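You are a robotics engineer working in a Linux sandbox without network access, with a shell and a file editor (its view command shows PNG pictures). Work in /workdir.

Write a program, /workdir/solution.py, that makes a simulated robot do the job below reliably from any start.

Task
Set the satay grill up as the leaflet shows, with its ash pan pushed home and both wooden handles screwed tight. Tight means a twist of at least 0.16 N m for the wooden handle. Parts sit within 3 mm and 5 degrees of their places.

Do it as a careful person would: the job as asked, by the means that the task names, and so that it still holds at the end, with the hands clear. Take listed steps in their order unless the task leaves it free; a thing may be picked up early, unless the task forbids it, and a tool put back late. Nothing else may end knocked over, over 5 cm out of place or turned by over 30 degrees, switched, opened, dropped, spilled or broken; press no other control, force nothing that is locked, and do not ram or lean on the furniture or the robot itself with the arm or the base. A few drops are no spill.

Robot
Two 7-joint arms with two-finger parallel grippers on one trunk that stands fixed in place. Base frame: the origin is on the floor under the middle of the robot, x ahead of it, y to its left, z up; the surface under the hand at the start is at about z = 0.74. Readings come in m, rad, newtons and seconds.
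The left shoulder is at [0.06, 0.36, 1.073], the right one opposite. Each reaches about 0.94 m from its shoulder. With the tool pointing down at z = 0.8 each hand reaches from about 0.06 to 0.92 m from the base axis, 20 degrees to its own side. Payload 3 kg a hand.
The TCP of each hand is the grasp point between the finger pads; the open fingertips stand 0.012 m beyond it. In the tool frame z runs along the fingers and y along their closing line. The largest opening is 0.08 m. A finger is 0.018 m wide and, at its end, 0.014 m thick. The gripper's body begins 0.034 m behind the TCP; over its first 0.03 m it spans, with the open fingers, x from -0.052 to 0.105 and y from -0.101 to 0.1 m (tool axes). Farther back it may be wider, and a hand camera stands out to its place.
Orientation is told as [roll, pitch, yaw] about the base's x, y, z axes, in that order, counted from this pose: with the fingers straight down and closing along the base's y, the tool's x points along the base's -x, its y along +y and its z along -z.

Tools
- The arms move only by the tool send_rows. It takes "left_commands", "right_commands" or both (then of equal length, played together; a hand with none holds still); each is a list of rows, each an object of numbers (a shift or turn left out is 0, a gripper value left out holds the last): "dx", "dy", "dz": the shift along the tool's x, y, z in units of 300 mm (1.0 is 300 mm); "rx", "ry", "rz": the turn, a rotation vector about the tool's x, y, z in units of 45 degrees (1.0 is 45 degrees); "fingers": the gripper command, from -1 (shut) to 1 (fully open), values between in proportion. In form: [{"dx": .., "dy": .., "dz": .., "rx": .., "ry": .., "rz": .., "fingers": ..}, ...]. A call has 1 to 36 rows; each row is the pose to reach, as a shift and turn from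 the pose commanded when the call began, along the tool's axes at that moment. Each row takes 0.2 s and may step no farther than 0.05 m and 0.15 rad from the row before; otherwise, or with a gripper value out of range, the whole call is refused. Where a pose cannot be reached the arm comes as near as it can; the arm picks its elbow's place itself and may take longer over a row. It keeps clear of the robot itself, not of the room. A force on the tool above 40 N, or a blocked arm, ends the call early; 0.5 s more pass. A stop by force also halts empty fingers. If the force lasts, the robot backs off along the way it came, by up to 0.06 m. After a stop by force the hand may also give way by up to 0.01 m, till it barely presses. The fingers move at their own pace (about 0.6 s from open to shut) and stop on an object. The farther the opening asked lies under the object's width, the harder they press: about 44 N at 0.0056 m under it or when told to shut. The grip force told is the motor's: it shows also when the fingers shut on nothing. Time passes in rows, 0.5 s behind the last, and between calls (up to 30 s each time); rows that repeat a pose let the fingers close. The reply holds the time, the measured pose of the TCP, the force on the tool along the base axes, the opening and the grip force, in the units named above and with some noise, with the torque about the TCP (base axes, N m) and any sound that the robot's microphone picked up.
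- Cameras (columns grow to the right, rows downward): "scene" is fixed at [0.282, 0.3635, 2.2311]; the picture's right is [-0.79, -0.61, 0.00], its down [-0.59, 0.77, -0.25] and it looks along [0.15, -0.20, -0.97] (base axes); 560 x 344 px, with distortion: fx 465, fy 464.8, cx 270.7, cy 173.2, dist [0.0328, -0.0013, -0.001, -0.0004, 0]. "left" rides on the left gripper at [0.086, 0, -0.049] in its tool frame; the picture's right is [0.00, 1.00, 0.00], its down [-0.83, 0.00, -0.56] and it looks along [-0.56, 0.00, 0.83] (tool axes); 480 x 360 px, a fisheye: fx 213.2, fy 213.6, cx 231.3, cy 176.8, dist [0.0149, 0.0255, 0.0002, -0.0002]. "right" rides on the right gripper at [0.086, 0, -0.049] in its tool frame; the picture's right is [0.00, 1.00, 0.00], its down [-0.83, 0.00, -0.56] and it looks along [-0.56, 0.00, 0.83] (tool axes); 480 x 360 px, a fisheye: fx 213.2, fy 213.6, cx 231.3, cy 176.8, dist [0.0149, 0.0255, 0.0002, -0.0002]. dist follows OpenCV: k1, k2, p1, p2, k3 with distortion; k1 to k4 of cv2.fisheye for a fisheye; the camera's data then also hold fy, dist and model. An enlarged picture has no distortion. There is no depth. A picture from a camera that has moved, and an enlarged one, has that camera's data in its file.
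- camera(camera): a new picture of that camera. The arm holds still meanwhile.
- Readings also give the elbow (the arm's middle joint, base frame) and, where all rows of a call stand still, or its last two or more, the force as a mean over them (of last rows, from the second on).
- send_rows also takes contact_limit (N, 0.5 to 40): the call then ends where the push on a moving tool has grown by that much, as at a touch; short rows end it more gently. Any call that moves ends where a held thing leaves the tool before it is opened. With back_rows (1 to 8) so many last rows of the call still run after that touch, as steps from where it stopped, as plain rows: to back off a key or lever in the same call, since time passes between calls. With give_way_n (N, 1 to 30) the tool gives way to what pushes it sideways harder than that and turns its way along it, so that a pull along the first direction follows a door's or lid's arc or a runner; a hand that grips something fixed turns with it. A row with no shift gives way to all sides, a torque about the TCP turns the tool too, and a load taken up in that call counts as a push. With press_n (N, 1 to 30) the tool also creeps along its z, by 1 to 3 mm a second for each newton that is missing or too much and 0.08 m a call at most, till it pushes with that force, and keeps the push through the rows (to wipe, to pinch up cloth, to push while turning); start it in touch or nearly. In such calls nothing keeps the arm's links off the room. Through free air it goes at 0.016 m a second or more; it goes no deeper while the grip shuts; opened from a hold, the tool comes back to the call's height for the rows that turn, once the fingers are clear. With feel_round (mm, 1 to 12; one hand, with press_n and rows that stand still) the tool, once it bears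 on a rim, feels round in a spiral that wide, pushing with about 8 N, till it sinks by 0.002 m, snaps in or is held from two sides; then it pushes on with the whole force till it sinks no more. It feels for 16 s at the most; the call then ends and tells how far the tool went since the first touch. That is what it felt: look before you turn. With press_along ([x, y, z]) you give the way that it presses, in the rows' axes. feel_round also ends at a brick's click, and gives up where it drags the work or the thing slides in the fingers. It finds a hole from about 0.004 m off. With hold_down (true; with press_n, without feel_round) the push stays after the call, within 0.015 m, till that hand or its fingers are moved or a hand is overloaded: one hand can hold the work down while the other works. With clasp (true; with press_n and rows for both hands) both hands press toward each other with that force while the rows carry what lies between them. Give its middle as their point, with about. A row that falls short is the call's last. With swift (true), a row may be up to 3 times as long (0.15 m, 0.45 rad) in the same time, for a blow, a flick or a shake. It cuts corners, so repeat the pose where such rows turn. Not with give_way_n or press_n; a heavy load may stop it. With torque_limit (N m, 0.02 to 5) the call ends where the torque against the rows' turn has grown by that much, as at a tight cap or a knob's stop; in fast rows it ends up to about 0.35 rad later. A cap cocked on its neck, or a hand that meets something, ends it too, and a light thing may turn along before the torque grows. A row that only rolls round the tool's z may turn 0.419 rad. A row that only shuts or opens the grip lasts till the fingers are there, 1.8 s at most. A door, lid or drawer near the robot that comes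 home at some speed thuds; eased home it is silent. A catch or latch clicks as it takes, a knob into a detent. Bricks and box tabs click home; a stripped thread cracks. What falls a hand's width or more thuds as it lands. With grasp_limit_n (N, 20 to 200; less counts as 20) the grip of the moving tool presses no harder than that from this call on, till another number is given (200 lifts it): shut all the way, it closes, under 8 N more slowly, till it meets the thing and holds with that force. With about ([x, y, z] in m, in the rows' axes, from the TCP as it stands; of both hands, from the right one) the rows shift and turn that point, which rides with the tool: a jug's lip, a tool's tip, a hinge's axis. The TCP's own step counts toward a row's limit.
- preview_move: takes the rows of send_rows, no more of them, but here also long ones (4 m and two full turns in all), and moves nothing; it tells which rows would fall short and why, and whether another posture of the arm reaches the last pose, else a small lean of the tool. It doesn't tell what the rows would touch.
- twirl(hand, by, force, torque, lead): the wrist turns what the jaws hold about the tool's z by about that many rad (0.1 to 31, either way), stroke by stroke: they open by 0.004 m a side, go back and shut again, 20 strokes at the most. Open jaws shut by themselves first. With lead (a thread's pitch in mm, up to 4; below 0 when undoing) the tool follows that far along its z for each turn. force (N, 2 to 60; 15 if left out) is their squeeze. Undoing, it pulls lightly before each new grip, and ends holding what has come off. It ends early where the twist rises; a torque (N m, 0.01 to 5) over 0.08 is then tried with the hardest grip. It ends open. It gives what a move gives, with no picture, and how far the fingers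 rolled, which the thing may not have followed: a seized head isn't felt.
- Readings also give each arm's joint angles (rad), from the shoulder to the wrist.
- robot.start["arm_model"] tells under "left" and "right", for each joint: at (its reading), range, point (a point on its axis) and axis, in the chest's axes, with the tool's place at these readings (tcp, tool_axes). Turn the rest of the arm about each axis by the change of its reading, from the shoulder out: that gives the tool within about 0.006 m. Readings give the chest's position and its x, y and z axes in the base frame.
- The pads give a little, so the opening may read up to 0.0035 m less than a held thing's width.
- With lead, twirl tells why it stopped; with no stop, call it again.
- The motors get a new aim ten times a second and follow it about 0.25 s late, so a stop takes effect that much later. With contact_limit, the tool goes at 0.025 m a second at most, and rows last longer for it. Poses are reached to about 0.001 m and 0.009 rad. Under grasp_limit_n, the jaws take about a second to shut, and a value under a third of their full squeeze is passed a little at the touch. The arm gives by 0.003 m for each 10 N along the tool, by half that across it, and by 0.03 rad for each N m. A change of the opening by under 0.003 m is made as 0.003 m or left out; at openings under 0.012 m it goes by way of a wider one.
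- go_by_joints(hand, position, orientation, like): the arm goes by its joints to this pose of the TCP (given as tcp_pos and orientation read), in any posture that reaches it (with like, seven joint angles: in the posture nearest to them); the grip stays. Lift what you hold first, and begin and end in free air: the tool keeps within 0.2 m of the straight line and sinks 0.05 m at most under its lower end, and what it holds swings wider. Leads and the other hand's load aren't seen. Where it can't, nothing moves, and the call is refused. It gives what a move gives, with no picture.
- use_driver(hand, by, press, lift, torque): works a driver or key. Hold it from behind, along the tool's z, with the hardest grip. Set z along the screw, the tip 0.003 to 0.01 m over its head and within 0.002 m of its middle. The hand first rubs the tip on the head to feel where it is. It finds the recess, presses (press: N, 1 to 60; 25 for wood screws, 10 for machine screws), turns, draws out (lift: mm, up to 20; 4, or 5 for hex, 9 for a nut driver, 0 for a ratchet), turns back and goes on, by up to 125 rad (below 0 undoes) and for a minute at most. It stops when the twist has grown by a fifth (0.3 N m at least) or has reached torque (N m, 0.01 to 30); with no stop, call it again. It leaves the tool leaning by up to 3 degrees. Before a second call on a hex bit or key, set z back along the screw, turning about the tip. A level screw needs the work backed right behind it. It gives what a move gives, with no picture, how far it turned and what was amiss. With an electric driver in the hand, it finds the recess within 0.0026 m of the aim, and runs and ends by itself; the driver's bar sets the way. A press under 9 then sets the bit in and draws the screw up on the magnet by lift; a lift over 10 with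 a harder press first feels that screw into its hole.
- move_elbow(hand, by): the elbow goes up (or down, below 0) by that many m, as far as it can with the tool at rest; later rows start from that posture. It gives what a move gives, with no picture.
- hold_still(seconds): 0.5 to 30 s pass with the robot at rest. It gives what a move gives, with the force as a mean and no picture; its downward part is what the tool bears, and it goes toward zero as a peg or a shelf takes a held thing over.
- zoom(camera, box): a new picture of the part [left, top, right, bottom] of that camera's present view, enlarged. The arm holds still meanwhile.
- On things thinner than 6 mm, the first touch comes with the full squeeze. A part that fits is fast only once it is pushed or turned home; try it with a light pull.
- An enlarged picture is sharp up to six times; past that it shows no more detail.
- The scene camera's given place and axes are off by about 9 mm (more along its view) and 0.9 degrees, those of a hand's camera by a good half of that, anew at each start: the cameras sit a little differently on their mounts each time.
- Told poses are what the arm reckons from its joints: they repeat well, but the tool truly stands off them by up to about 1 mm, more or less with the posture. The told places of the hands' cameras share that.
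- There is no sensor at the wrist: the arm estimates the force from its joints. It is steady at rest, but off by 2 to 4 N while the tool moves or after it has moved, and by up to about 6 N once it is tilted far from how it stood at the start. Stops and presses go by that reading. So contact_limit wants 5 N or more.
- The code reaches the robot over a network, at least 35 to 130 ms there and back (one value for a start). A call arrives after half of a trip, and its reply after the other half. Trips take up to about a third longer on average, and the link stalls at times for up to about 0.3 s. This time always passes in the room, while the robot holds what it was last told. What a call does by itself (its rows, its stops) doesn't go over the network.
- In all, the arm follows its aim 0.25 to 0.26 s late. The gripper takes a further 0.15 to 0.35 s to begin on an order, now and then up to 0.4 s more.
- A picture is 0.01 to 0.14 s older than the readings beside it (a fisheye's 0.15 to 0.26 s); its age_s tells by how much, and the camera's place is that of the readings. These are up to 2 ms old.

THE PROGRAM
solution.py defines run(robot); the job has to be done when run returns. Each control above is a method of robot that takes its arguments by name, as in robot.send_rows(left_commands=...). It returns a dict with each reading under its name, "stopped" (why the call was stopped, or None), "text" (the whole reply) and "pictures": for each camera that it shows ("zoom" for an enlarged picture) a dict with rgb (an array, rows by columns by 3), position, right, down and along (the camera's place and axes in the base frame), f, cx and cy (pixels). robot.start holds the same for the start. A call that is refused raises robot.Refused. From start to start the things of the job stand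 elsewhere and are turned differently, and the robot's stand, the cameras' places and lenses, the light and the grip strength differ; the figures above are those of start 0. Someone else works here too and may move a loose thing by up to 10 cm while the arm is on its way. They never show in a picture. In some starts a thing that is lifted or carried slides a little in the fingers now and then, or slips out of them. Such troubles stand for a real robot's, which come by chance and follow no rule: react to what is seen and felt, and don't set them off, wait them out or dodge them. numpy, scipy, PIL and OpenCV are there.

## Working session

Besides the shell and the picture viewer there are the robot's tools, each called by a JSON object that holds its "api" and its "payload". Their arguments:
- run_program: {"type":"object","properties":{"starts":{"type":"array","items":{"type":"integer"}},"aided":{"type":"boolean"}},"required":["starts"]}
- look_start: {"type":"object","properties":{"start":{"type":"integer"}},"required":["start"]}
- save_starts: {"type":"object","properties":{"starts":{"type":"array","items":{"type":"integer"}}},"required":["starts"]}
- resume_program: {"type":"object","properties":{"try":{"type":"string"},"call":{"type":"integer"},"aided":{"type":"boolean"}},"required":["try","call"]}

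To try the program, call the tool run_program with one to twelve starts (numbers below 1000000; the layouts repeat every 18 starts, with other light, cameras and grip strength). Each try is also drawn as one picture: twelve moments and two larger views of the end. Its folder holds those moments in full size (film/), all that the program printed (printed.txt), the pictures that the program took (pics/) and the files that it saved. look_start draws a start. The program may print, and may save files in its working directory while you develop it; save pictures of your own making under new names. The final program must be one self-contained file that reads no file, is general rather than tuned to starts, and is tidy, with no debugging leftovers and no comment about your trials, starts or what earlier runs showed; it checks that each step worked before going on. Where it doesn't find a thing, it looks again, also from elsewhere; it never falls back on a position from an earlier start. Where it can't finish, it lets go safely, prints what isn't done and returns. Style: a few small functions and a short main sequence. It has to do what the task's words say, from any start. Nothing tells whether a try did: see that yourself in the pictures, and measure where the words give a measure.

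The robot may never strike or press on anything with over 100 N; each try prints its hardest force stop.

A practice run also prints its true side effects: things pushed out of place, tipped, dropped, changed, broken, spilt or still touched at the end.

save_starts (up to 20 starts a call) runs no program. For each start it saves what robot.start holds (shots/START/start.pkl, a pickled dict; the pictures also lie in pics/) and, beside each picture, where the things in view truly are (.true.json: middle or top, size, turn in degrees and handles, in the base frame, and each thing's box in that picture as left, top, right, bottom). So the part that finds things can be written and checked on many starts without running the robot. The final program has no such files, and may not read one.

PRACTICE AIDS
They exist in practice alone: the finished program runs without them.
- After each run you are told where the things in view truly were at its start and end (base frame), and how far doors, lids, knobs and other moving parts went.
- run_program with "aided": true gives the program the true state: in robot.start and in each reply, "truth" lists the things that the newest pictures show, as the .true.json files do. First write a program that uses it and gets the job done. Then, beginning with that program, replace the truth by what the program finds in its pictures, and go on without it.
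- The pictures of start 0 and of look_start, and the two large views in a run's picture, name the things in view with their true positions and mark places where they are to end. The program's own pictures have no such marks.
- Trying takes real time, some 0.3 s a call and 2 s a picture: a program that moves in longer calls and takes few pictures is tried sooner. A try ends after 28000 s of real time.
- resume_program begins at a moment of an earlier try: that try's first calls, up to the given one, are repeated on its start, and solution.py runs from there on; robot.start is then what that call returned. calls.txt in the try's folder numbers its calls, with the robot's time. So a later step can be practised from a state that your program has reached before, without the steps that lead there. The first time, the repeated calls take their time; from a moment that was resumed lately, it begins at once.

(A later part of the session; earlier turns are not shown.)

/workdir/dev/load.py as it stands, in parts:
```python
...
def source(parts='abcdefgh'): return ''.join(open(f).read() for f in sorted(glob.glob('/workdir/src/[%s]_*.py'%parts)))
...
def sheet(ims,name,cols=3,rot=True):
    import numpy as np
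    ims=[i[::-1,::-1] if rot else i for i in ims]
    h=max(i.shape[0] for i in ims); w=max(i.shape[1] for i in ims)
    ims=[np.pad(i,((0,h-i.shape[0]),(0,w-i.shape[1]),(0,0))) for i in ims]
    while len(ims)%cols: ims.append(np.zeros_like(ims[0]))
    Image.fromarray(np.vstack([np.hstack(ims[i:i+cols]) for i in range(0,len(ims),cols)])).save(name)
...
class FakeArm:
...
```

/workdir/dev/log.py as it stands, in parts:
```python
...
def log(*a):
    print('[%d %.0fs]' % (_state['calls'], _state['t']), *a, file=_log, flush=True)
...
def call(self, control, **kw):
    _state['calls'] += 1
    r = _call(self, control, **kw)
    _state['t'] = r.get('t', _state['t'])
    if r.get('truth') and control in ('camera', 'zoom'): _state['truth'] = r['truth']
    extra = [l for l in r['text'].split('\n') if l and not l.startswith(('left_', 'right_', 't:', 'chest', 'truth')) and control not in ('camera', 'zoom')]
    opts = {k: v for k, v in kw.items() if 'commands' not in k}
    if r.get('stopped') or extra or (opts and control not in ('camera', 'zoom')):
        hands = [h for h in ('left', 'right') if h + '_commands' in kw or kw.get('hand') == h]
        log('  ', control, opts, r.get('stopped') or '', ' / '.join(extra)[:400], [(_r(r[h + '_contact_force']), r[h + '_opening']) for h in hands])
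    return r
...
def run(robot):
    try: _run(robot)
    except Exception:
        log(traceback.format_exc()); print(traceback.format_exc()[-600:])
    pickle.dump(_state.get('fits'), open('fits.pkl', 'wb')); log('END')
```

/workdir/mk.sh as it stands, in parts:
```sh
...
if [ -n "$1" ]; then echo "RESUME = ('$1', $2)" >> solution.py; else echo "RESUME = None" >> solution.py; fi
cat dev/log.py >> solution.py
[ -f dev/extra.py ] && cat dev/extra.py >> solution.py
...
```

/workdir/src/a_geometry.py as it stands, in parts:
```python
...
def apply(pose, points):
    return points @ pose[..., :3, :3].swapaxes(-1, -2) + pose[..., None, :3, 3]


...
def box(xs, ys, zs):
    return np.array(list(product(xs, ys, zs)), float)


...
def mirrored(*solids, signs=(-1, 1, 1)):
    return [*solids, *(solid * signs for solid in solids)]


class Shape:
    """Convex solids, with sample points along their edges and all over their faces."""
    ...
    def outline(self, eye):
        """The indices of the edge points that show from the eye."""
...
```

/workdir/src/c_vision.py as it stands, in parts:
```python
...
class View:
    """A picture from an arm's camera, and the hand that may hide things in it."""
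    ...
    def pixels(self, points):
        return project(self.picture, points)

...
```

```bash
cd /workdir; cut -c1-330 runs/014_start14/log.txt | grep -v "^  " ; echo; cut -c1-250 runs/014_start12/log.txt | grep -v "^  "
```

```text
[0 0s] SURVEY
[1 4s]    send_rows {}  left joints allow a turn about the tool's z of: [2.967, -3.84] [([0.3, -0.8, 0.3], 0.08)]
[2 8s]    send_rows {}  right joints allow a turn about the tool's z of: [4.189, -3.142] [([1.5, 0.5, -0.8], 0.08)]
[3 12s]    send_rows {}  left joints allow a turn about the tool's z of: [4.014, -1.571] [([1.0, 0.8, -1.3], 0.08)]
[5 16s]    send_rows {}  left joints allow a turn about the tool's z of: [5.585, -0.524] [([-0.1, 0.5, 1.6], 0.08)]
[7 24s]    send_rows {}  left joints allow a turn about the tool's z of: [1.571, -4.538] [([0.3, -1.3, 0.6], 0.08)]
[8 26s]    send_rows {}  left joints allow a turn about the tool's z of: [1.222, -4.887] [([-0.3, -0.6, 1.3], 0.08)]
[10 31s]    send_rows {}  left joints allow a turn about the tool's z of: [2.094, -3.84] [([0.0, -0.5, 0.8], 0.08)]
[12 35s]    send_rows {}  left joints allow a turn about the tool's z of: [3.316, -2.443] [([1.3, 0.4, 0.3], 0.08)]
[14 39s]    send_rows {}  left joints allow a turn about the tool's z of: [2.967, -4.014] [([-0.2, -0.1, 0.3], 0.08)]
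[16 43s]    send_rows {}  right joints allow a turn about the tool's z of: [1.396, -4.014] [([0.1, 0.6, -1.6], 0.08)]
[18 47s]    send_rows {}  right joints allow a turn about the tool's z of: [0.349, -5.585] [([1.4, -0.9, -1.1], 0.08)]
[20 55s]    send_rows {}  right joints allow a turn about the tool's z of: [4.363, -1.745] [([-0.4, 1.2, -1.6], 0.08)]
[21 57s]    send_rows {}  right joints allow a turn about the tool's z of: [4.712, -1.222] [([-0.2, 0.7, -1.6], 0.08)]
[23 61s]    send_rows {}  right joints allow a turn about the tool's z of: [3.665, -2.443] [([0.1, 0.7, -1.8], 0.08)]
[25 66s]    send_rows {}  right joints allow a turn about the tool's z of: [3.142, -3.316] [([0.6, 1.3, 0.4], 0.08)]
[27 70s]    send_rows {}  right joints allow a turn about the tool's z of: [4.189, -3.142] [([1.5, -0.6, -0.3], 0.08)]
[28 70s]   found [('grill', ''), ('grate', ''), ('pan', ''), ('log', ''), ('log', ''), ('pot', ''), ('lid', ''), ('handle', ''), ('handle', ''), ('bar', ''), ('bar', ''), ('block', ''), ('shield', '')] [[3.5, -2.6, 8.3, 0.0, 0.0, 0.2], [3.6, -1.5, 0.5, -0.1, 0.2, 0.4]] cpu 42
[28 70s] PICK wooden handle right grasp [6] from [0.414, -0.416, 0.756] to [0.45, -0.4, 0.74] spot
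[29 101s]    send_rows {}  right joints allow a turn about the tool's z of: [4.189, -3.142] [([1.2, -0.7, -0.4], 0.041)]
[30 106s]    send_rows {}  right joints allow a turn about the tool's z of: [5.585, -0.698] [([1.6, -0.2, -2.0], 0.041)]
[31 106s]    fit refit wooden handle q 0.74 chg [-1.1, 0.4, 0.0, -0.0, -0.0, 1.0] err [-3.0, 2.0, 0.0] tilt 90/90.0 yaw 147.0/119.3
[32 108s]    send_rows {}  right joints allow a turn about the tool's z of: [5.585, -0.698] [([2.2, 0.5, -0.6], 0.041)]
[33 108s]    fit refit wooden handle q 0.62 chg [-0.0, 1.2, 0.0, 0.0, -0.0, -5.6] err [-3.1, 3.2, 0.0] tilt 90/90.0 yaw 147.0/113.7
[34 110s]    send_rows {'contact_limit': 10}  right joints allow a turn about the tool's z of: [5.585, -1.571] [([1.9, -0.8, -1.2], 0.041)]
[35 112s]    send_rows {}  right joints allow a turn about the tool's z of: [5.585, -1.571] [([1.8, -0.8, -1.2], 0.0308)]
[36 113s]    send_rows {}  right joints allow a turn about the tool's z of: [5.585, -1.571] [([2.9, -1.2, -3.3], 0.0308)]
[37 113s]    fit refit_load wooden handle q 0.89 chg [2.9, 0.4, -2.7, 0.0, 1.7, 0.0] err [-1.3, -0.1, 1.3] tilt 90/88.2 yaw 63.0/138.5
[37 113s] PUT_ASIDE
[38 121s]    send_rows {}  right joints allow a turn about the tool's z of: [2.094, -4.014] [([3.2, -2.0, -2.1], 0.0308)]
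[39 124s]    send_rows {}  right joints allow a turn about the tool's z of: [1.745, -3.84] [([0.0, -0.3, -2.4], 0.0308)]
[40 124s]    fit refit_load wooden handle q 0.99 chg [0.9, -0.5, -0.3, -0.0, -1.2, -0.0] err [-0.3, -0.5, -0.1] tilt 3/1.5 yaw -121.0/-120.1
[41 126s]    send_rows {}  right joints allow a turn about the tool's z of: [1.745, -3.84] [([1.1, 0.5, -1.7], 0.0308)]
[42 128s]    send_rows {'contact_limit': 10} stopped in row 6 (right hand): the force on the tool changed by as much as was asked; the commanded pose now lies on the row's line, as far along as the tool got right joints allow a turn about the tool's z of: [1.92, -3.84] / stopped in row 6 (right hand): the force on the tool chang
[43 129s]    send_rows {}  right joints allow a turn about the tool's z of: [1.92, -3.84] [([0.7, -0.3, -1.6], 0.041)]
[44 130s]    send_rows {}  right joints allow a turn about the tool's z of: [1.745, -3.84] [([0.8, -1.0, -1.9], 0.041)]
[44 130s] PICK wooden handle right grasp [0] from [0.45, -0.4, 0.74] to [0.7, -0.169, 0.82] seat
[45 133s]    send_rows {}  right joints allow a turn about the tool's z of: [1.745, -3.84] [([1.0, -0.7, -1.3], 0.041)]
[46 140s]    send_rows {}  right joints allow a turn about the tool's z of: [3.316, -2.443] [([1.0, 1.0, -2.7], 0.041)]
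[47 142s]    send_rows {}  right joints allow a turn about the tool's z of: [4.538, -1.92] [([1.4, 2.0, -1.5], 0.041)]
[48 142s]    fit refit wooden handle q 0.92 chg [-1.1, 2.9, 0.0, 0.0, 0.0, 0.2] err [-1.1, 1.9, 0.0] tilt 0/0.0 yaw -121.0/90.2
[49 144s]    send_rows {}  right joints allow a turn about the tool's z of: [4.538, -2.793] [([1.0, 1.2, -1.9], 0.041)]
[50 144s]    fit refit wooden handle q 0.92 chg [0.4, 0.2, 0.0, 0.0, 0.0, 0.1] err [-0.7, 2.1, 0.0] tilt 0/0.0 yaw -121.0/90.3
[51 146s]    send_rows {'contact_limit': 10}  right joints allow a turn about the tool's z of: [4.712, -2.793] [([0.2, 0.9, 0.2], 0.041)]
[52 148s]    send_rows {}  right joints allow a turn about the tool's z of: [4.712, -2.793] [([0.2, 1.0, 0.4], 0.0316)]
[53 149s]    send_rows {}  right joints allow a turn about the tool's z of: [4.538, -2.793] [([0.6, 1.2, -1.9], 0.0316)]
[54 149s]    fit refit_load wooden handle q 0.80 chg [-0.2, 1.0, -0.4, -0.1, 0.4, -0.0] err [-1.2, 2.0, -0.1] tilt 1/0.2 yaw -122.0/90.4
[54 149s] FIT_IN
[55 156s]    send_rows {}  right joints allow a turn about the tool's z of: [1.222, -5.411] [([0.0, 1.3, -0.2], 0.0316)]
[56 156s]    fit refit_load wooden handle q 0.89 chg [2.6, -0.8, -0.2, 0.4, -0.4, 0.0] err [-0.2, 0.8, -0.4] tilt 1/0.7 yaw 86.0/-61.7
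[56 156s]    fit refit grill q 0.81 chg [-0.8, 0.1, 0.0, 0.0, 0.0, 0.3] err [-1.3, 0.6, 0.0] tilt 0/0.0 yaw -92.0/-91.8
[57 157s]    send_rows {}  right joints allow a turn about the tool's z of: [1.222, -5.411] [([-0.5, 0.6, -1.4], 0.0316)]
[58 158s]    send_rows {}  right joints allow a turn about the tool's z of: [1.222, -5.411] [([-0.2, -0.4, -1.7], 0.0316)]
[59 159s]    send_rows {}  right joints allow a turn about the tool's z of: [1.222, -5.411] [([-0.6, 0.4, -1.6], 0.0316)]
[60 159s]    fit refit_load wooden handle q 0.89 chg [-0.2, 0.0, -0.1, 0.1, -0.1, 0.0] err [0.3, 0.7, 0.5] tilt 1/0.2 yaw 86.0/-61.5
[60 159s]    fit refit grill q 0.79 chg [-0.3, 0.1, 0.0, 0.0, 0.0, 0.1] err [-1.7, 0.6, 0.0] tilt 0/0.0 yaw -92.0/-91.6
[61 161s]    send_rows {}  right joints allow a turn about the tool's z of: [1.222, -5.411] [([0.1, 1.7, -1.5], 0.0316)]
[62 162s]    send_rows {}  right joints allow a turn about the tool's z of: [1.222, -5.411] [([0.2, 0.6, -1.2], 0.0316)]
[63 163s]    send_rows {}  right joints allow a turn about the tool's z of: [1.222, -5.411] [([-0.1, 2.0, -1.2], 0.0316)]
[63 163s] SCREW_ON right
[64 164s]    send_rows {'contact_limit': 10}  right joints allow a turn about the tool's z of: [1.222, -5.411] [([0.7, -1.4, -2.3], 0.0316)]
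[65 181s]    send_rows {'press_n': 10, 'feel_round': 4}  right joints allow a turn about the tool's z of: [1.222, -5.585] / the right tool went since the first touch: [-0.01, -0.0031, -0.0002] [([4.5, -8.9, 7.3], 0.0316)]
[66 183s]    send_rows {}  right joints allow a turn about the tool's z of: [1.222, -5.585] [([0.5, 0.7, -0.9], 0.0406)]
[67 184s]    send_rows {}  right joints allow a turn about the tool's z of: [1.222, -5.585] [([2.0, 0.6, -0.8], 0.0406)]
[68 185s]    send_rows {}  right joints allow a turn about the tool's z of: [1.222, -5.585] [([0.8, 0.3, -2.0], 0.0406)]
[69 250s]    twirl {'hand': 'right', 'by': 25, 'lead': 1.25, 'torque': 0.3}  fingers rolled: 16.581 / strokes: 6 [([1.2, 1.0, -0.6], 0.0484)]
[70 276s]    twirl {'hand': 'right', 'by': 25, 'lead': 1.25, 'torque': 0.3} the twist at the wrist rose to the torque asked for fingers rolled: 1.937 / strokes: 3 / stopped: the twist at the wrist rose to the torque asked for [([2.0, 0.7, -1.6], 0.0488)]
[71 278s]    send_rows {}  right joints allow a turn about the tool's z of: [2.094, -4.538] [([0.3, 1.2, -2.9], 0.0488)]
[72 278s]    fit refit grill q 0.89 chg [2.5, -1.2, 0.0, 0.0, 0.0, -3.4] err [-0.2, 2.4, -0.0] tilt 0/0.0 yaw -95.0/-95.0
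[72 278s]    fit check_seated wooden handle q 0.84 chg [0.6, -0.0, 0.4, 0.4, 0.1, -0.0] err [-0.2, 1.9, -0.6] tilt 0/0.4 yaw 86.0/-65.0
[72 278s] PICK wooden handle right grasp [1] from [0.658, -0.503, 0.756] to [0.608, -0.105, 0.797] spot
[73 281s]    send_rows {}  right joints allow a turn about the tool's z of: [2.094, -4.538] [([0.3, 0.9, -2.8], 0.041)]
[74 285s]    send_rows {}  right joints allow a turn about the tool's z of: [3.491, -3.142] [([-1.2, 1.7, -1.3], 0.041)]
[75 285s]    fit refit wooden handle q 0.94 chg [0.3, 2.3, 0.0, 0.0, 0.0, -0.6] err [-0.6, 1.4, 0.0] tilt 90/90.0 yaw -128.0/52.3
[76 287s]    send_rows {}  right joints allow a turn about the tool's z of: [3.491, -3.142] [([0.9, 1.7, -1.5], 0.041)]
[77 287s]    fit refit wooden handle q 0.94 chg [-0.2, 0.2, 0.0, 0.0, 0.0, -0.1] err [-0.8, 1.6, 0.0] tilt 90/90.0 yaw -128.0/52.2
[78 289s]    send_rows {'contact_limit': 10}  right joints allow a turn about the tool's z of: [3.491, -3.142] [([-0.5, 0.2, -0.8], 0.041)]
[79 290s]    send_rows {}  right joints allow a turn about the tool's z of: [3.491, -3.142] [([-0.4, 0.0, -0.4], 0.0308)]
[80 292s]    send_rows {}  right joints allow a turn about the tool's z of: [3.491, -3.142] [([0.7, 1.5, -2.5], 0.0308)]
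[81 292s]    fit refit_load wooden handle q 0.93 chg [0.1, 1.4, -0.2, -0.2, 0.0, 0.1] err [-0.2, 2.2, 0.4] tilt 90/89.9 yaw 142.0/112.9
[81 292s] PUT_ASIDE
[82 298s]    send_rows {}  right joints allow a turn about the tool's z of: [1.571, -5.76] [([-2.0, 2.6, -2.6], 0.0308)]
[83 298s]    fit refit_load wooden handle q 1.00 chg [0.7, 0.3, -0.6, 0.0, -0.0, -0.0] err [-0.7, 2.1, 1.3] tilt 0/0.2 yaw 170.0/-5.0
[84 299s]    send_rows {}  right joints allow a turn about the tool's z of: [1.571, -5.76] [([-0.9, 1.2, -2.0], 0.0308)]
[85 300s]    send_rows {}  right joints allow a turn about the tool's z of: [1.571, -5.76] [([-0.8, 1.7, -1.4], 0.0308)]
[86 302s]    send_rows {'contact_limit': 10}  right joints allow a turn about the tool's z of: [1.396, -5.76] [([-1.7, 1.5, 6.0], 0.0308)]
[87 303s]    send_rows {}  right joints allow a turn about the tool's z of: [1.396, -5.76] [([-1.3, 2.8, -1.2], 0.041)]
[88 305s]    send_rows {}  right joints allow a turn about the tool's z of: [1.745, -5.76] [([-1.0, 3.6, -2.2], 0.041)]
[88 305s] PICK wooden handle left grasp [0] from [0.608, -0.105, 0.797] to [0.726, 0.221, 0.82] seat
[89 310s]    send_rows {}  right joints allow a turn about the tool's z of: [4.189, -3.142] [([1.0, 1.2, -1.9], 0.041)]
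[90 311s]    send_rows {}  left joints allow a turn about the tool's z of: [2.967, -4.014] [([-1.1, -1.1, -1.2], 0.041)]
[91 317s]    send_rows {}  left joints allow a turn about the tool's z of: [4.712, -1.396] [([0.2, 0.3, 0.7], 0.041)]
[92 317s]    fit refit wooden handle q 0.79 chg [2.3, -1.6, 0.0, 0.0, 0.0, -0.4] err [1.7, 0.5, -0.6] tilt 0/0.0 yaw 170.0/-5.4
[93 319s]    send_rows {}  left joints allow a turn about the tool's z of: [4.712, -1.745] [([-0.1, 0.1, 0.5], 0.041)]
[94 320s]    send_rows {}  left joints allow a turn about the tool's z of: [4.712, -1.745] [([0.8, -0.4, 1.5], 0.041)]
[95 321s]    send_rows {}  left joints allow a turn about the tool's z of: [4.712, -1.745] [([-1.1, 1.4, -0.2], 0.041)]
[96 321s]    fit refit wooden handle q 0.58 chg [0.7, -0.2, 0.0, 0.0, 0.0, 0.0] err [2.5, 0.3, -0.6] tilt 0/0.0 yaw 170.0/-5.4
[97 323s]    send_rows {'contact_limit': 10}  left joints allow a turn about the tool's z of: [4.712, -1.745] [([-0.4, 0.1, 1.5], 0.041)]
[98 324s]    send_rows {}  left joints allow a turn about the tool's z of: [4.712, -1.745] [([-0.2, 0.7, 1.5], 0.032)]
[99 326s]    send_rows {}  left joints allow a turn about the tool's z of: [4.712, -1.745] [([0.0, -0.1, -3.0], 0.032)]
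[100 326s]    fit refit_load wooden handle q 0.67 chg [-2.7, 0.5, -0.3, -0.0, -0.4, -0.0] err [4.9, -0.8, -1.4] tilt 0/0.4 yaw 169.0/-5.4
[100 326s] FIT_IN
[101 330s]    send_rows {}  left joints allow a turn about the tool's z of: [4.363, -2.443] [([-1.4, 0.1, 1.4], 0.032)]
[102 330s]    fit refit_load wooden handle q 0.92 chg [2.7, 0.6, -0.9, -0.2, 0.2, -0.0] err [2.5, 0.9, 0.1] tilt 0/0.1 yaw 170.0/-5.0
[102 330s]    fit refit grill q 0.83 chg [1.1, -2.6, 0.0, 0.0, 0.0, -0.3] err [0.9, -0.2, -0.0] tilt 0/0.0 yaw -95.0/-95.3
[103 331s]    send_rows {}  left joints allow a turn about the tool's z of: [4.189, -2.443] [([-0.8, 0.5, -1.6], 0.032)]
[104 331s]    fit refit_load wooden handle q 0.93 chg [0.5, 0.1, -0.5, -0.0, -0.0, 0.0] err [1.9, 0.5, 0.5] tilt 0/0.2 yaw 170.0/-5.0
[104 331s]    fit refit grill q 0.80 chg [-0.1, -0.2, -0.0, 0.0, 0.0, -0.0] err [0.8, -0.4, -0.0] tilt 0/0.0 yaw -95.0/-95.3
[105 333s]    send_rows {}  left joints allow a turn about the tool's z of: [4.189, -2.443] [([-0.2, -0.9, -0.1], 0.032)]
[106 334s]    send_rows {}  left joints allow a turn about the tool's z of: [4.189, -2.443] [([0.3, -1.5, -0.5], 0.032)]
[106 334s] SCREW_ON left
[107 335s]    send_rows {'contact_limit': 10}  left joints allow a turn about the tool's z of: [4.189, -2.443] [([-2.3, 2.2, 5.0], 0.032)]
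[108 338s]    send_rows {'press_n': 10, 'feel_round': 4} stopped in row 4 (left hand): it sank and bears again, or is held from two sides; the commanded pose is now the measured one left joints allow a turn about the tool's z of: [4.189, -2.443] / the left tool went since the first touch: [0.0002, 0.0005, -0.0078] / stopped in r
[109 339s]    send_rows {}  left joints allow a turn about the tool's z of: [4.189, -2.443] [([-0.1, -0.2, 1.0], 0.0398)]
[110 340s]    send_rows {}  left joints allow a turn about the tool's z of: [4.189, -2.443] [([-0.1, -0.6, 0.5], 0.0398)]
[111 416s]    twirl {'hand': 'left', 'by': 25, 'lead': 1.25, 'torque': 0.3} the twist at the wrist rose to the torque asked for fingers rolled: 18.692 / strokes: 8 / stopped: the twist at the wrist rose to the torque asked for [([-0.3, 0.3, 0.9], 0.0495)]
[112 418s]    send_rows {}  left joints allow a turn about the tool's z of: [1.92, -4.538] [([0.5, -0.6, -0.5], 0.0495)]
[113 418s]    fit refit grill q 0.75 chg [-0.5, -1.7, 0.0, 0.0, 0.0, 0.2] err [0.3, -3.1, -0.0] tilt 0/0.0 yaw -95.0/-95.1
[113 418s]    fit check_seated wooden handle q 0.87 chg [-0.3, -0.2, 0.4, -0.4, -0.2, -0.0] err [0.1, -2.3, -0.6] tilt 0/0.5 yaw 172.0/-5.1
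[113 418s] PICK ash pan right grasp [1] from [0.45, -0.006, 0.74] to [0.657, 0.025, 0.773] seat
[114 423s]    send_rows {}  left joints allow a turn about the tool's z of: [2.967, -4.363] [([-0.9, -1.9, 0.0], 0.0495)]
[115 424s]    send_rows {}  right joints allow a turn about the tool's z of: [4.189, -3.142] [([-0.2, 1.4, -1.8], 0.0367)]
[116 430s]    send_rows {}  right joints allow a turn about the tool's z of: [2.967, -2.618] [([-0.9, 2.5, -1.6], 0.0367)]
[117 430s]    fit refit ash pan q 0.99 chg [-2.1, -0.7, 0.0, 0.0, 0.0, -0.2] err [-2.4, 0.9, 0.0] tilt 0/0.0 yaw -104.0/-104.3
[118 431s]    send_rows {}  right joints allow a turn about the tool's z of: [2.967, -2.793] [([-1.9, 2.2, 0.6], 0.0367)]
[119 431s]    fit refit ash pan q 0.98 chg [-0.1, 0.3, 0.0, 0.0, 0.0, -0.0] err [-2.5, 1.1, 0.0] tilt 0/0.0 yaw -104.0/-104.3
[120 434s]    send_rows {'contact_limit': 10}  right joints allow a turn about the tool's z of: [2.793, -2.793] [([-0.7, 2.5, -1.6], 0.0367)]
[121 435s]    send_rows {}  right joints allow a turn about the tool's z of: [2.793, -2.793] [([-1.2, 2.7, -0.3], 0.03)]
[122 437s]    send_rows {}  right joints allow a turn about the tool's z of: [2.793, -2.793] [([-0.2, 1.6, -1.7], 0.03)]
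[123 437s]    fit refit_load ash pan q 0.97 chg [-1.1, -0.1, 0.1, 0.1, 0.1, 0.0] err [-2.5, 0.5, -0.6] tilt 0/0.2 yaw -104.0/-104.5
[123 437s] FIT_IN
[124 440s]    send_rows {}  right joints allow a turn about the tool's z of: [3.316, -2.443] [([-2.0, 0.6, -2.9], 0.03)]
[125 440s]    fit refit_load ash pan q 0.98 chg [0.6, -0.2, 0.5, -0.1, -0.1, -0.1] err [-2.4, 0.2, 0.1] tilt 0/0.3 yaw -95.0/-95.2
[125 440s]    fit refit grill q 0.82 chg [-1.6, 1.3, 0.0, 0.0, 0.0, -0.1] err [-1.3, -1.9, -0.0] tilt 0/0.0 yaw -95.0/-95.2
[126 441s]    send_rows {}  right joints allow a turn about the tool's z of: [3.316, -2.443] [([-0.8, 1.3, -3.1], 0.03)]
[127 443s]    send_rows {'contact_limit': 10} stopped in row 5 (right hand): the force on the tool changed by as much as was asked; the commanded pose now lies on the row's line, as far along as the tool got right joints allow a turn about the tool's z of: [5.061, -2.443] / stopped in row 5 (right hand): the force on the tool ch
[127 443s] TROUBLE in fit_in the ash pan did not go into its place
[127 443s] Traceback (most recent call last):
<run_path>.Trouble: the ash pan did not go into its place

[127 443s] END

[0 0s] SURVEY
[1 4s]    send_rows {}  left joints allow a turn about the tool's z of: [2.967, -3.84] [([0.2, -1.0, 0.4], 0.08)]
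[2 8s]    send_rows {}  right joints allow a turn about the tool's z of: [4.189, -3.142] [([-0.6, 0.0, 0.0], 0.08)]
[3 12s]    send_rows {}  left joints allow a turn about the tool's z of: [4.014, -1.571] [([0.6, -0.5, -0.6], 0.08)]
[5 15s]    send_rows {}  left joints allow a turn about the tool's z of: [5.76, -0.349] [([-0.5, -0.1, -0.3], 0.08)]
[7 23s]    send_rows {}  left joints allow a turn about the tool's z of: [1.745, -4.363] [([-0.2, -1.6, -0.2], 0.08)]
[8 25s]    send_rows {}  left joints allow a turn about the tool's z of: [1.222, -4.887] [([-1.1, -1.5, 0.1], 0.08)]
[10 30s]    send_rows {}  left joints allow a turn about the tool's z of: [2.269, -3.84] [([1.0, -1.2, -1.4], 0.08)]
[12 34s]    send_rows {}  left joints allow a turn about the tool's z of: [3.142, -3.142] [([0.5, 0.2, -1.0], 0.08)]
[14 38s]    send_rows {}  left joints allow a turn about the tool's z of: [2.967, -4.363] [([0.8, 0.1, 0.6], 0.08)]
[16 42s]    send_rows {}  right joints allow a turn about the tool's z of: [1.396, -4.014] [([-0.1, 0.6, -0.7], 0.08)]
[18 46s]    send_rows {}  right joints allow a turn about the tool's z of: [0.349, -5.585] [([0.1, 0.2, -0.8], 0.08)]
[20 54s]    send_rows {}  right joints allow a turn about the tool's z of: [4.189, -1.745] [([0.3, 1.5, -1.0], 0.08)]
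[21 56s]    send_rows {}  right joints allow a turn about the tool's z of: [4.712, -1.222] [([-0.4, 1.7, 0.4], 0.08)]
[23 60s]    send_rows {}  right joints allow a turn about the tool's z of: [3.665, -2.443] [([0.9, -0.3, 0.6], 0.08)]
[25 65s]    send_rows {}  right joints allow a turn about the tool's z of: [3.142, -3.316] [([1.7, -1.1, -1.0], 0.08)]
[27 69s]    send_rows {}  right joints allow a turn about the tool's z of: [4.189, -3.142] [([0.5, -1.6, -0.9], 0.08)]
[28 69s]   found [('grill', ''), ('grate', ''), ('pan', ''), ('log', ''), ('log', ''), ('pot', ''), ('lid', ''), ('handle', ''), ('handle', ''), ('bar', ''), ('bar', ''), ('block', ''), ('shield', '')] [[3.4, 2.6, -0.7, -0.1, 0.1, -0.1], [3.9, -3.4, 
[28 69s] PICK wooden handle right grasp [6] from [0.667, -0.205, 0.756] to [0.45, -0.35, 0.74] spot
[29 100s]    send_rows {}  right joints allow a turn about the tool's z of: [4.189, -3.142] [([0.4, -1.6, -0.9], 0.0409)]
[30 104s]    send_rows {}  right joints allow a turn about the tool's z of: [4.363, -2.269] [([0.7, -0.7, -0.4], 0.0409)]
[31 104s]    fit refit wooden handle q 0.24 chg [0.3, -0.2, 0.0, 0.0, -0.0, -2.9] err [-60.0, -19.5, 0.0] tilt 90/90.0 yaw -170.0/73.9
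[31 104s] TROUBLE in pick the wooden handle is no longer where it was
[31 104s] Traceback (most recent call last):
<run_path>.Trouble: the wooden handle is no longer where it was

[31 104s] END
```

View /workdir/runs/014_start14/film.png

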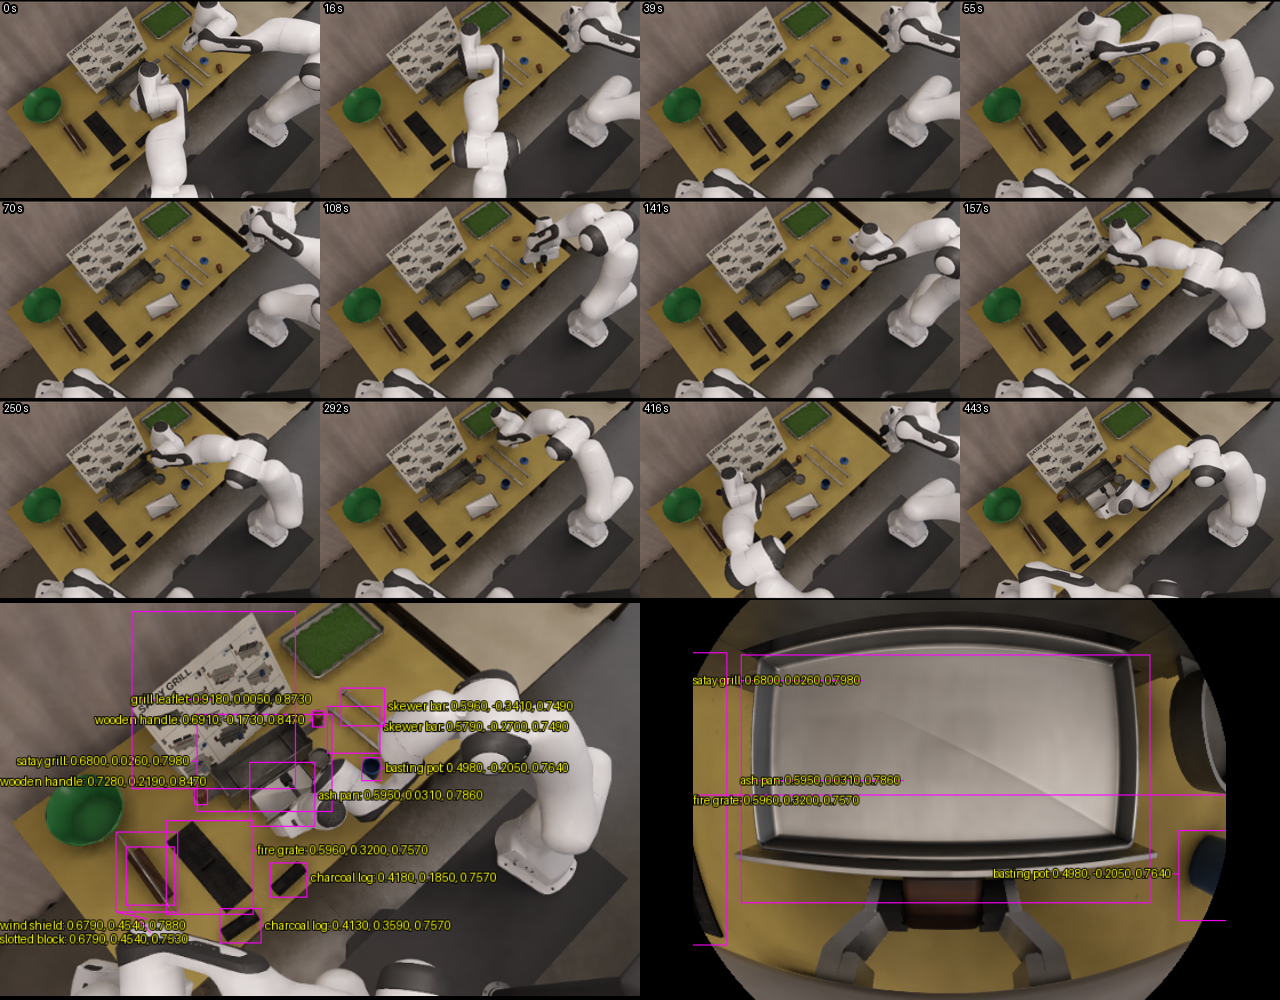

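```bash
cd /workdir && python - <<'EOF'
p='dev/log.py'; s=open(p).read()
s=s.replace("""not l.startswith(('left_', 'right_', 't:', 'chest', 'truth'))""","""not l.startswith(('left_', 'right_', 't:', 'chest', 'truth', 'stopped')) and 'joints allow' not in l""")
s=s.replace("""r.get('stopped') or '', ' / '""","""(r.get('stopped') or '')[:90], ' / '""")
s=s.replace("""if r.get('stopped') or extra or (opts and control not in ('camera', 'zoom')):""","""if r.get('stopped') or extra:""")
s=s.replace("print(traceback.format_exc()[-600:])","print(traceback.format_exc()[-150:])")
open(p,'w').write(s)
EOF
cat > /tmp/f1.py <<'EOF'
exec(open('/workdir/dev/load.py').read())
import numpy as np, cv2
ims=[]
for f in ['runs/014_start14/pics/004_left.png','runs/014_start14/pics/031_right.png','runs/014_start14/pics/056_right.png']:
    im=np.array(Image.open(f).convert('RGB')); c=im[20:180,110:370]; ims.append(cv2.resize(c,None,fx=4,fy=4,interpolation=cv2.INTER_CUBIC))
sheet(ims[:2],'pics/a.png',1)
EOF
python /tmp/f1.py; ls runs/014_start14/pics | grep png | tr '\n' ' '
```

```text
000_left.png 000_right.png 000_scene.png 005_left.png 008_left.png 012_left.png 015_left.png 017_left.png 020_left.png 022_right.png 025_right.png 029_right.png 032_right.png 034_right.png 037_right.png 041_right.png 044_right.png 048_right.png 052_right.png 062_right.png 064_right.png 069_right.png 071_right.png 076_right.png 091_right.png 094_right.png 096_right.png 101_right.png 103_right.png 113_left.png 117_left.png 121_left.png 124_left.png 126_left.png 136_left.png 140_right.png 142_right.png 146_right.png 149_right.png Traceback (most recent call last):
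  File "/tmp/f1.py", line 5, in <module>
    im=np.array(Image.open(f).convert('RGB')); c=im[20:180,110:370]; ims.append(cv2.resize(c,None,fx=4,fy=4,interpolation=cv2.INTER_CUBIC))
                ~~~~~~~~~~^^^
    fp = builtins.open(filename, "rb")
FileNotFoundError: [Errno 2] No such file or directory: 'runs/014_start14/pics/004_left.png'
```

View /workdir/pics/a.png

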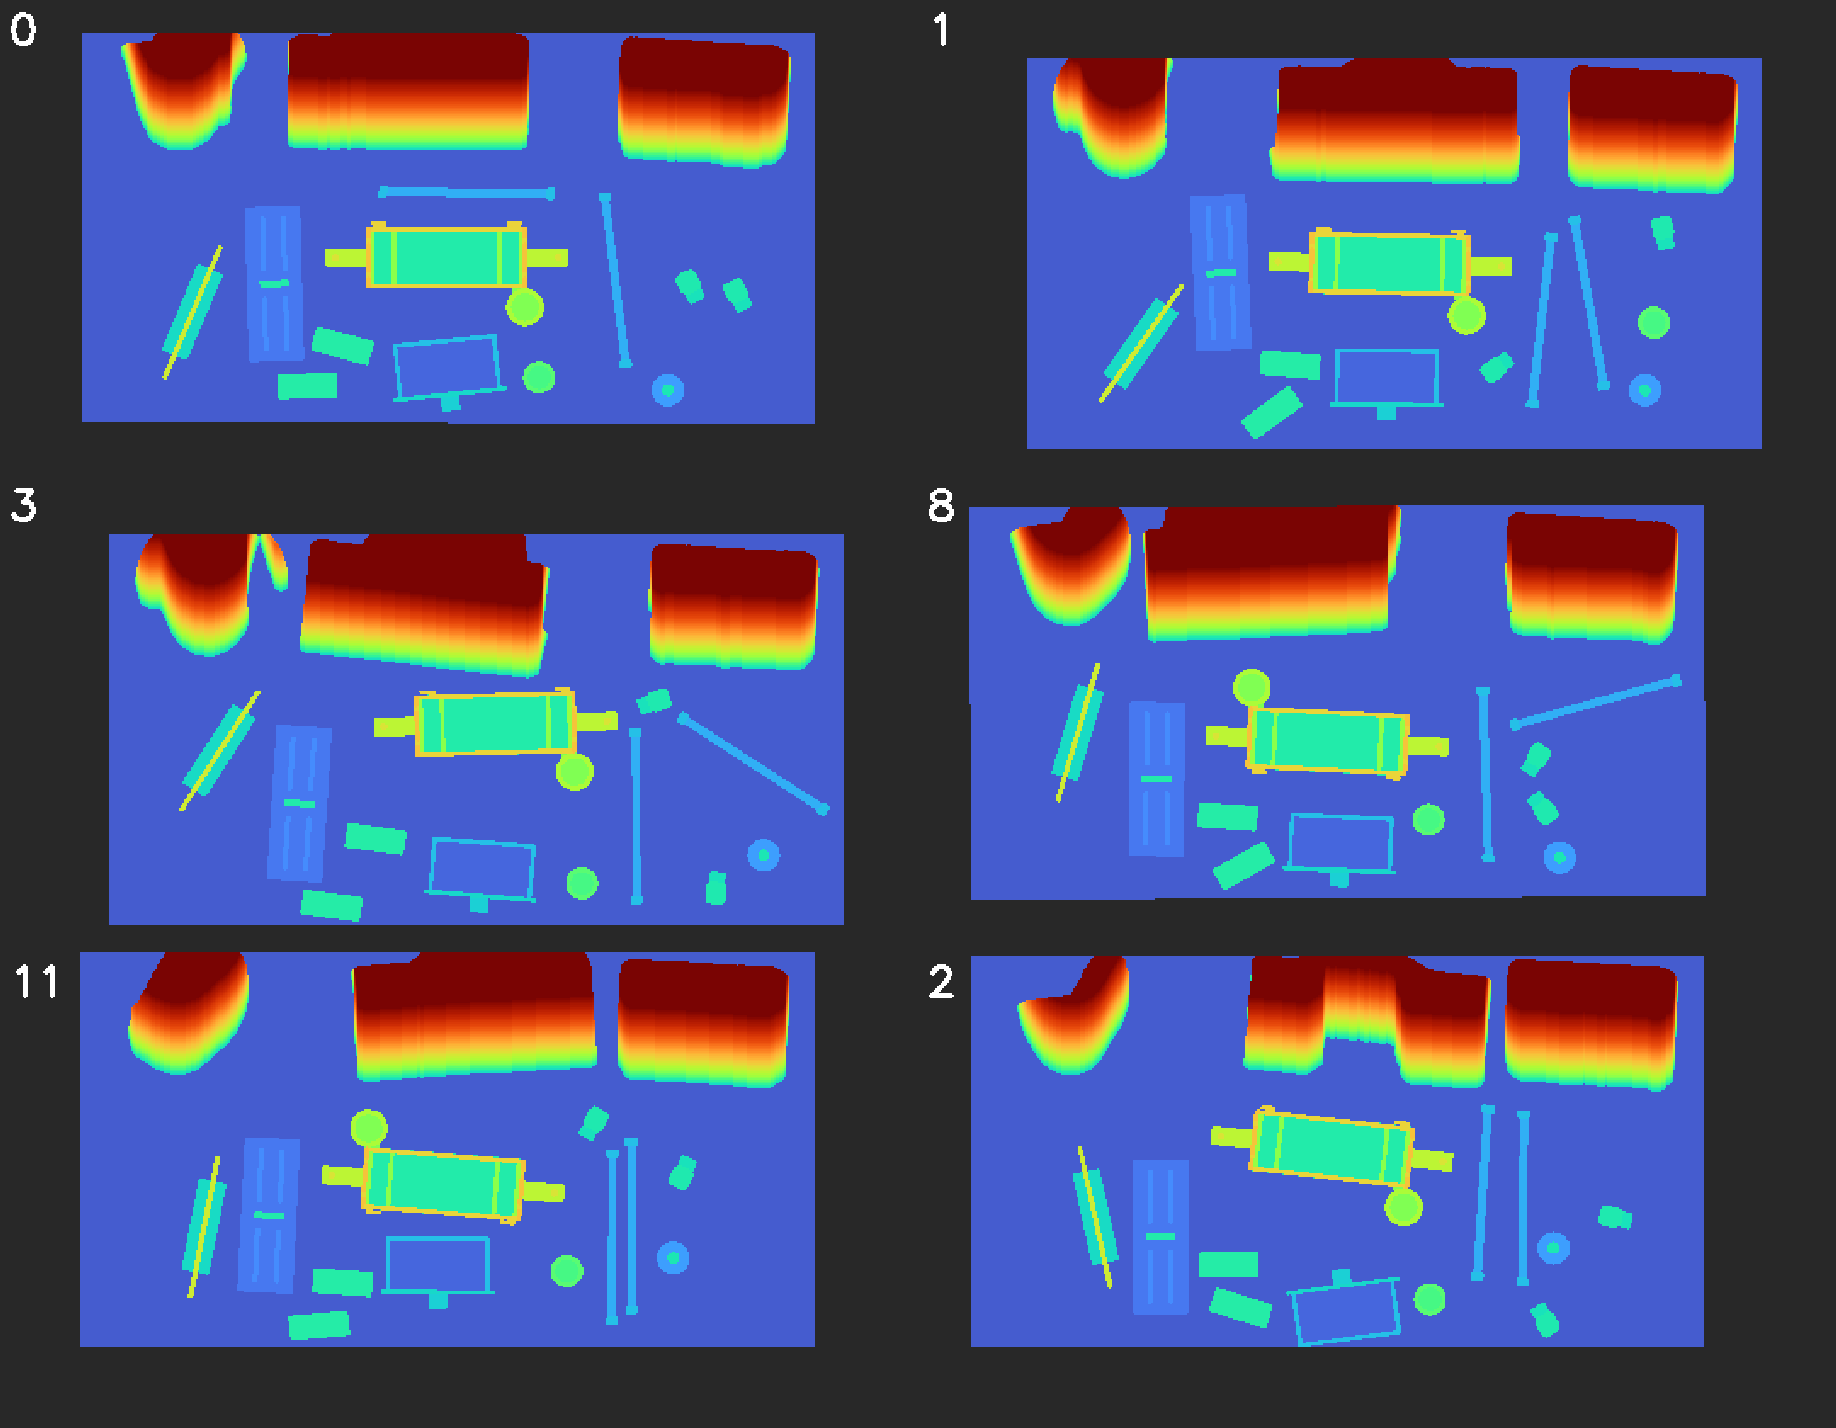

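```bash
cd /workdir && sed -i 's/004_left/005_left/; s/031_right/041_right/; s/056_right/069_right/' /tmp/f1.py && python /tmp/f1.py; sed -n '1,8p;28,36p' runs/014_start14/calls.txt; tail -2 runs/014_start14/calls.txt
```

```text
1 4.5 s send_rows
2 8.1 s send_rows
3 12.2 s send_rows
4 12.3 s camera
5 15.7 s send_rows
6 15.8 s camera
7 23.8 s send_rows
8 25.8 s send_rows
28 70.0 s camera
29 101.2 s send_rows
30 106.3 s send_rows
31 106.4 s camera
32 107.7 s send_rows
33 107.8 s camera
34 110.3 s send_rows
35 111.5 s send_rows
36 112.9 s send_rows
126 441.2 s send_rows
127 442.9 s send_rows
```

View /workdir/pics/a.png

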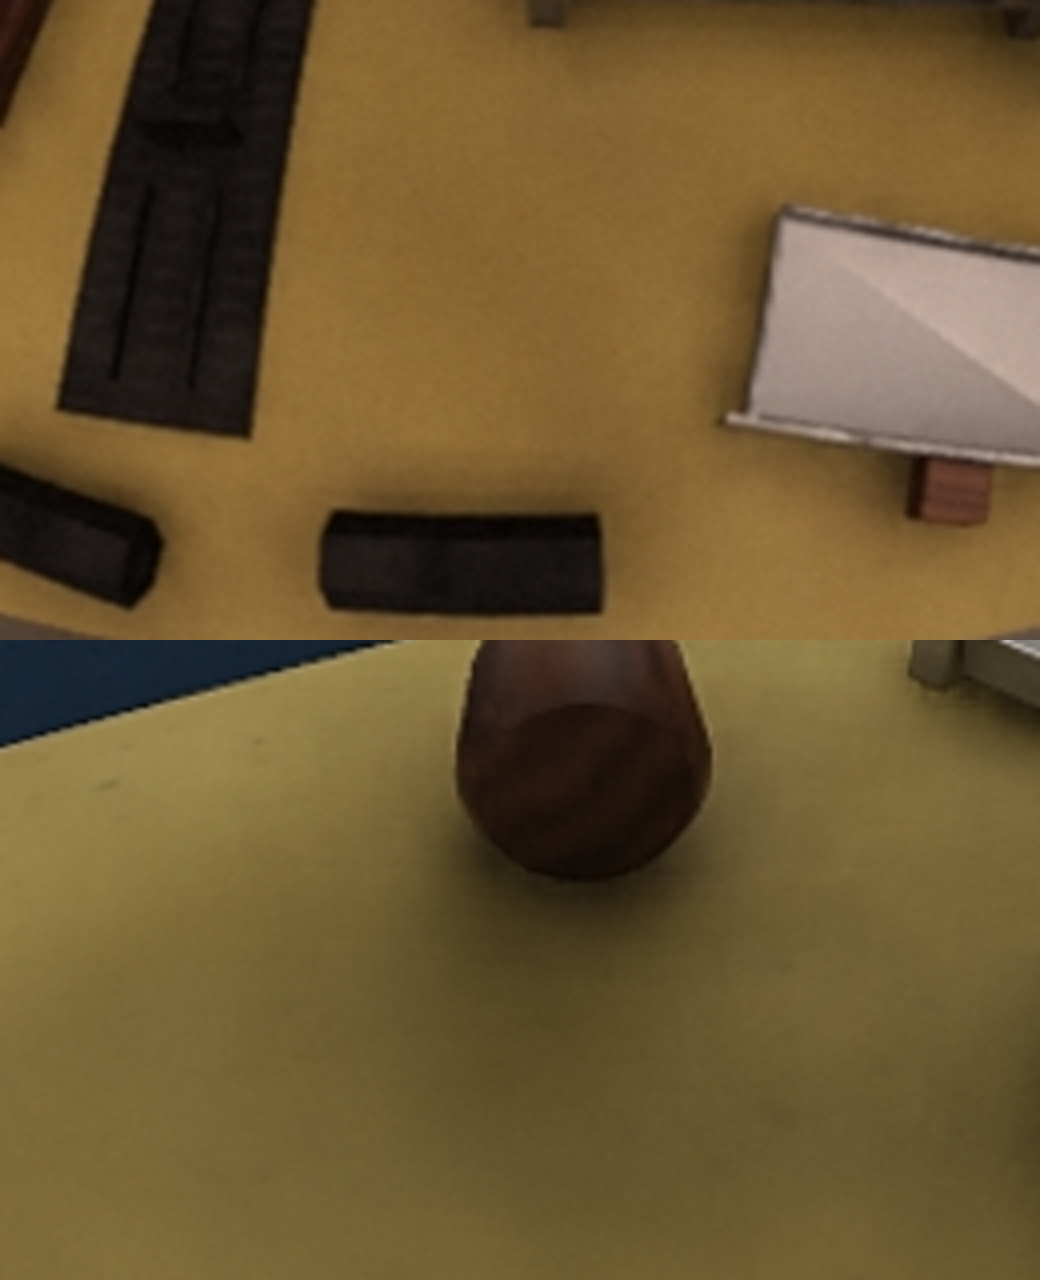

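```bash
cd /workdir && cat >> dev/load.py <<'EOF'
def load_pic(path):
    import json, numpy as np
    d=json.load(open(path.replace('.png','.json'))); d['rgb']=np.array(Image.open(path).convert('RGB')); return d
def overlay(view,bodies,box=None,k=3):
    import numpy as np, cv2
    im=cv2.resize(view.picture['rgb'],None,fx=k,fy=k,interpolation=cv2.INTER_CUBIC); im=(255*(im/255.)**0.7).astype(np.uint8)
    for (shape,pose),col in zip(bodies,[(255,0,0),(0,255,0),(0,255,255),(255,0,255),(255,255,0)]*4):
        P=inv(view.pose)@pose; i=shape.outline(inv(P)[:3,3]); pts=apply(P,shape.points[i]); pts=pts[pts[:,2]>0.005]
        for u,v in (view.pixels(pts)+0.5)*k-0.5: cv2.circle(im,(int(round(u)),int(round(v))),1,col,-1)
    return im if box is None else im[box[1]*k:box[3]*k,box[0]*k:box[2]*k]
EOF
cat > /tmp/f1.py <<'EOF'
exec(open('/workdir/dev/load.py').read()); exec(source('abcde'))
st=pickle.load(open('runs/014_start14/state028.pkl','rb')); ims=[]
for f,a,op in [('005_left',0,80),('062_right',1,41)]:
    A=FakeArm(['left','right'][a]); A.mount_error=st['arms'][a][0]; v=View(load_pic(f'runs/014_start14/pics/{f}.png'),A)
    y=op/2; tip=Shape(mirrored(box((-9,9),(y,y+14),(-7,12)),signs=(1,-1,1)),2)
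    ims.append(overlay(v,[(tip,v.tool)],(80,190,400,350),4))
sheet(ims,'pics/a.png',1,False)
EOF
python /tmp/f1.py; cat runs/014_start14/pics/005_left.json
```

```text
{"position": [0.4336, 0.1496, 1.1003], "right": [0.0024, 1.0, -0.0014], "down": [0.8293, -0.0012, 0.5589], "along": [0.5589, -0.0025, -0.8293], "f": 213.2, "cx": 231.3, "cy": 176.8, "fy": 213.6, "dist": [0.0149, 0.0255, 0.0002, -0.0002], "model": "fisheye", "age_s": 0.202}
```

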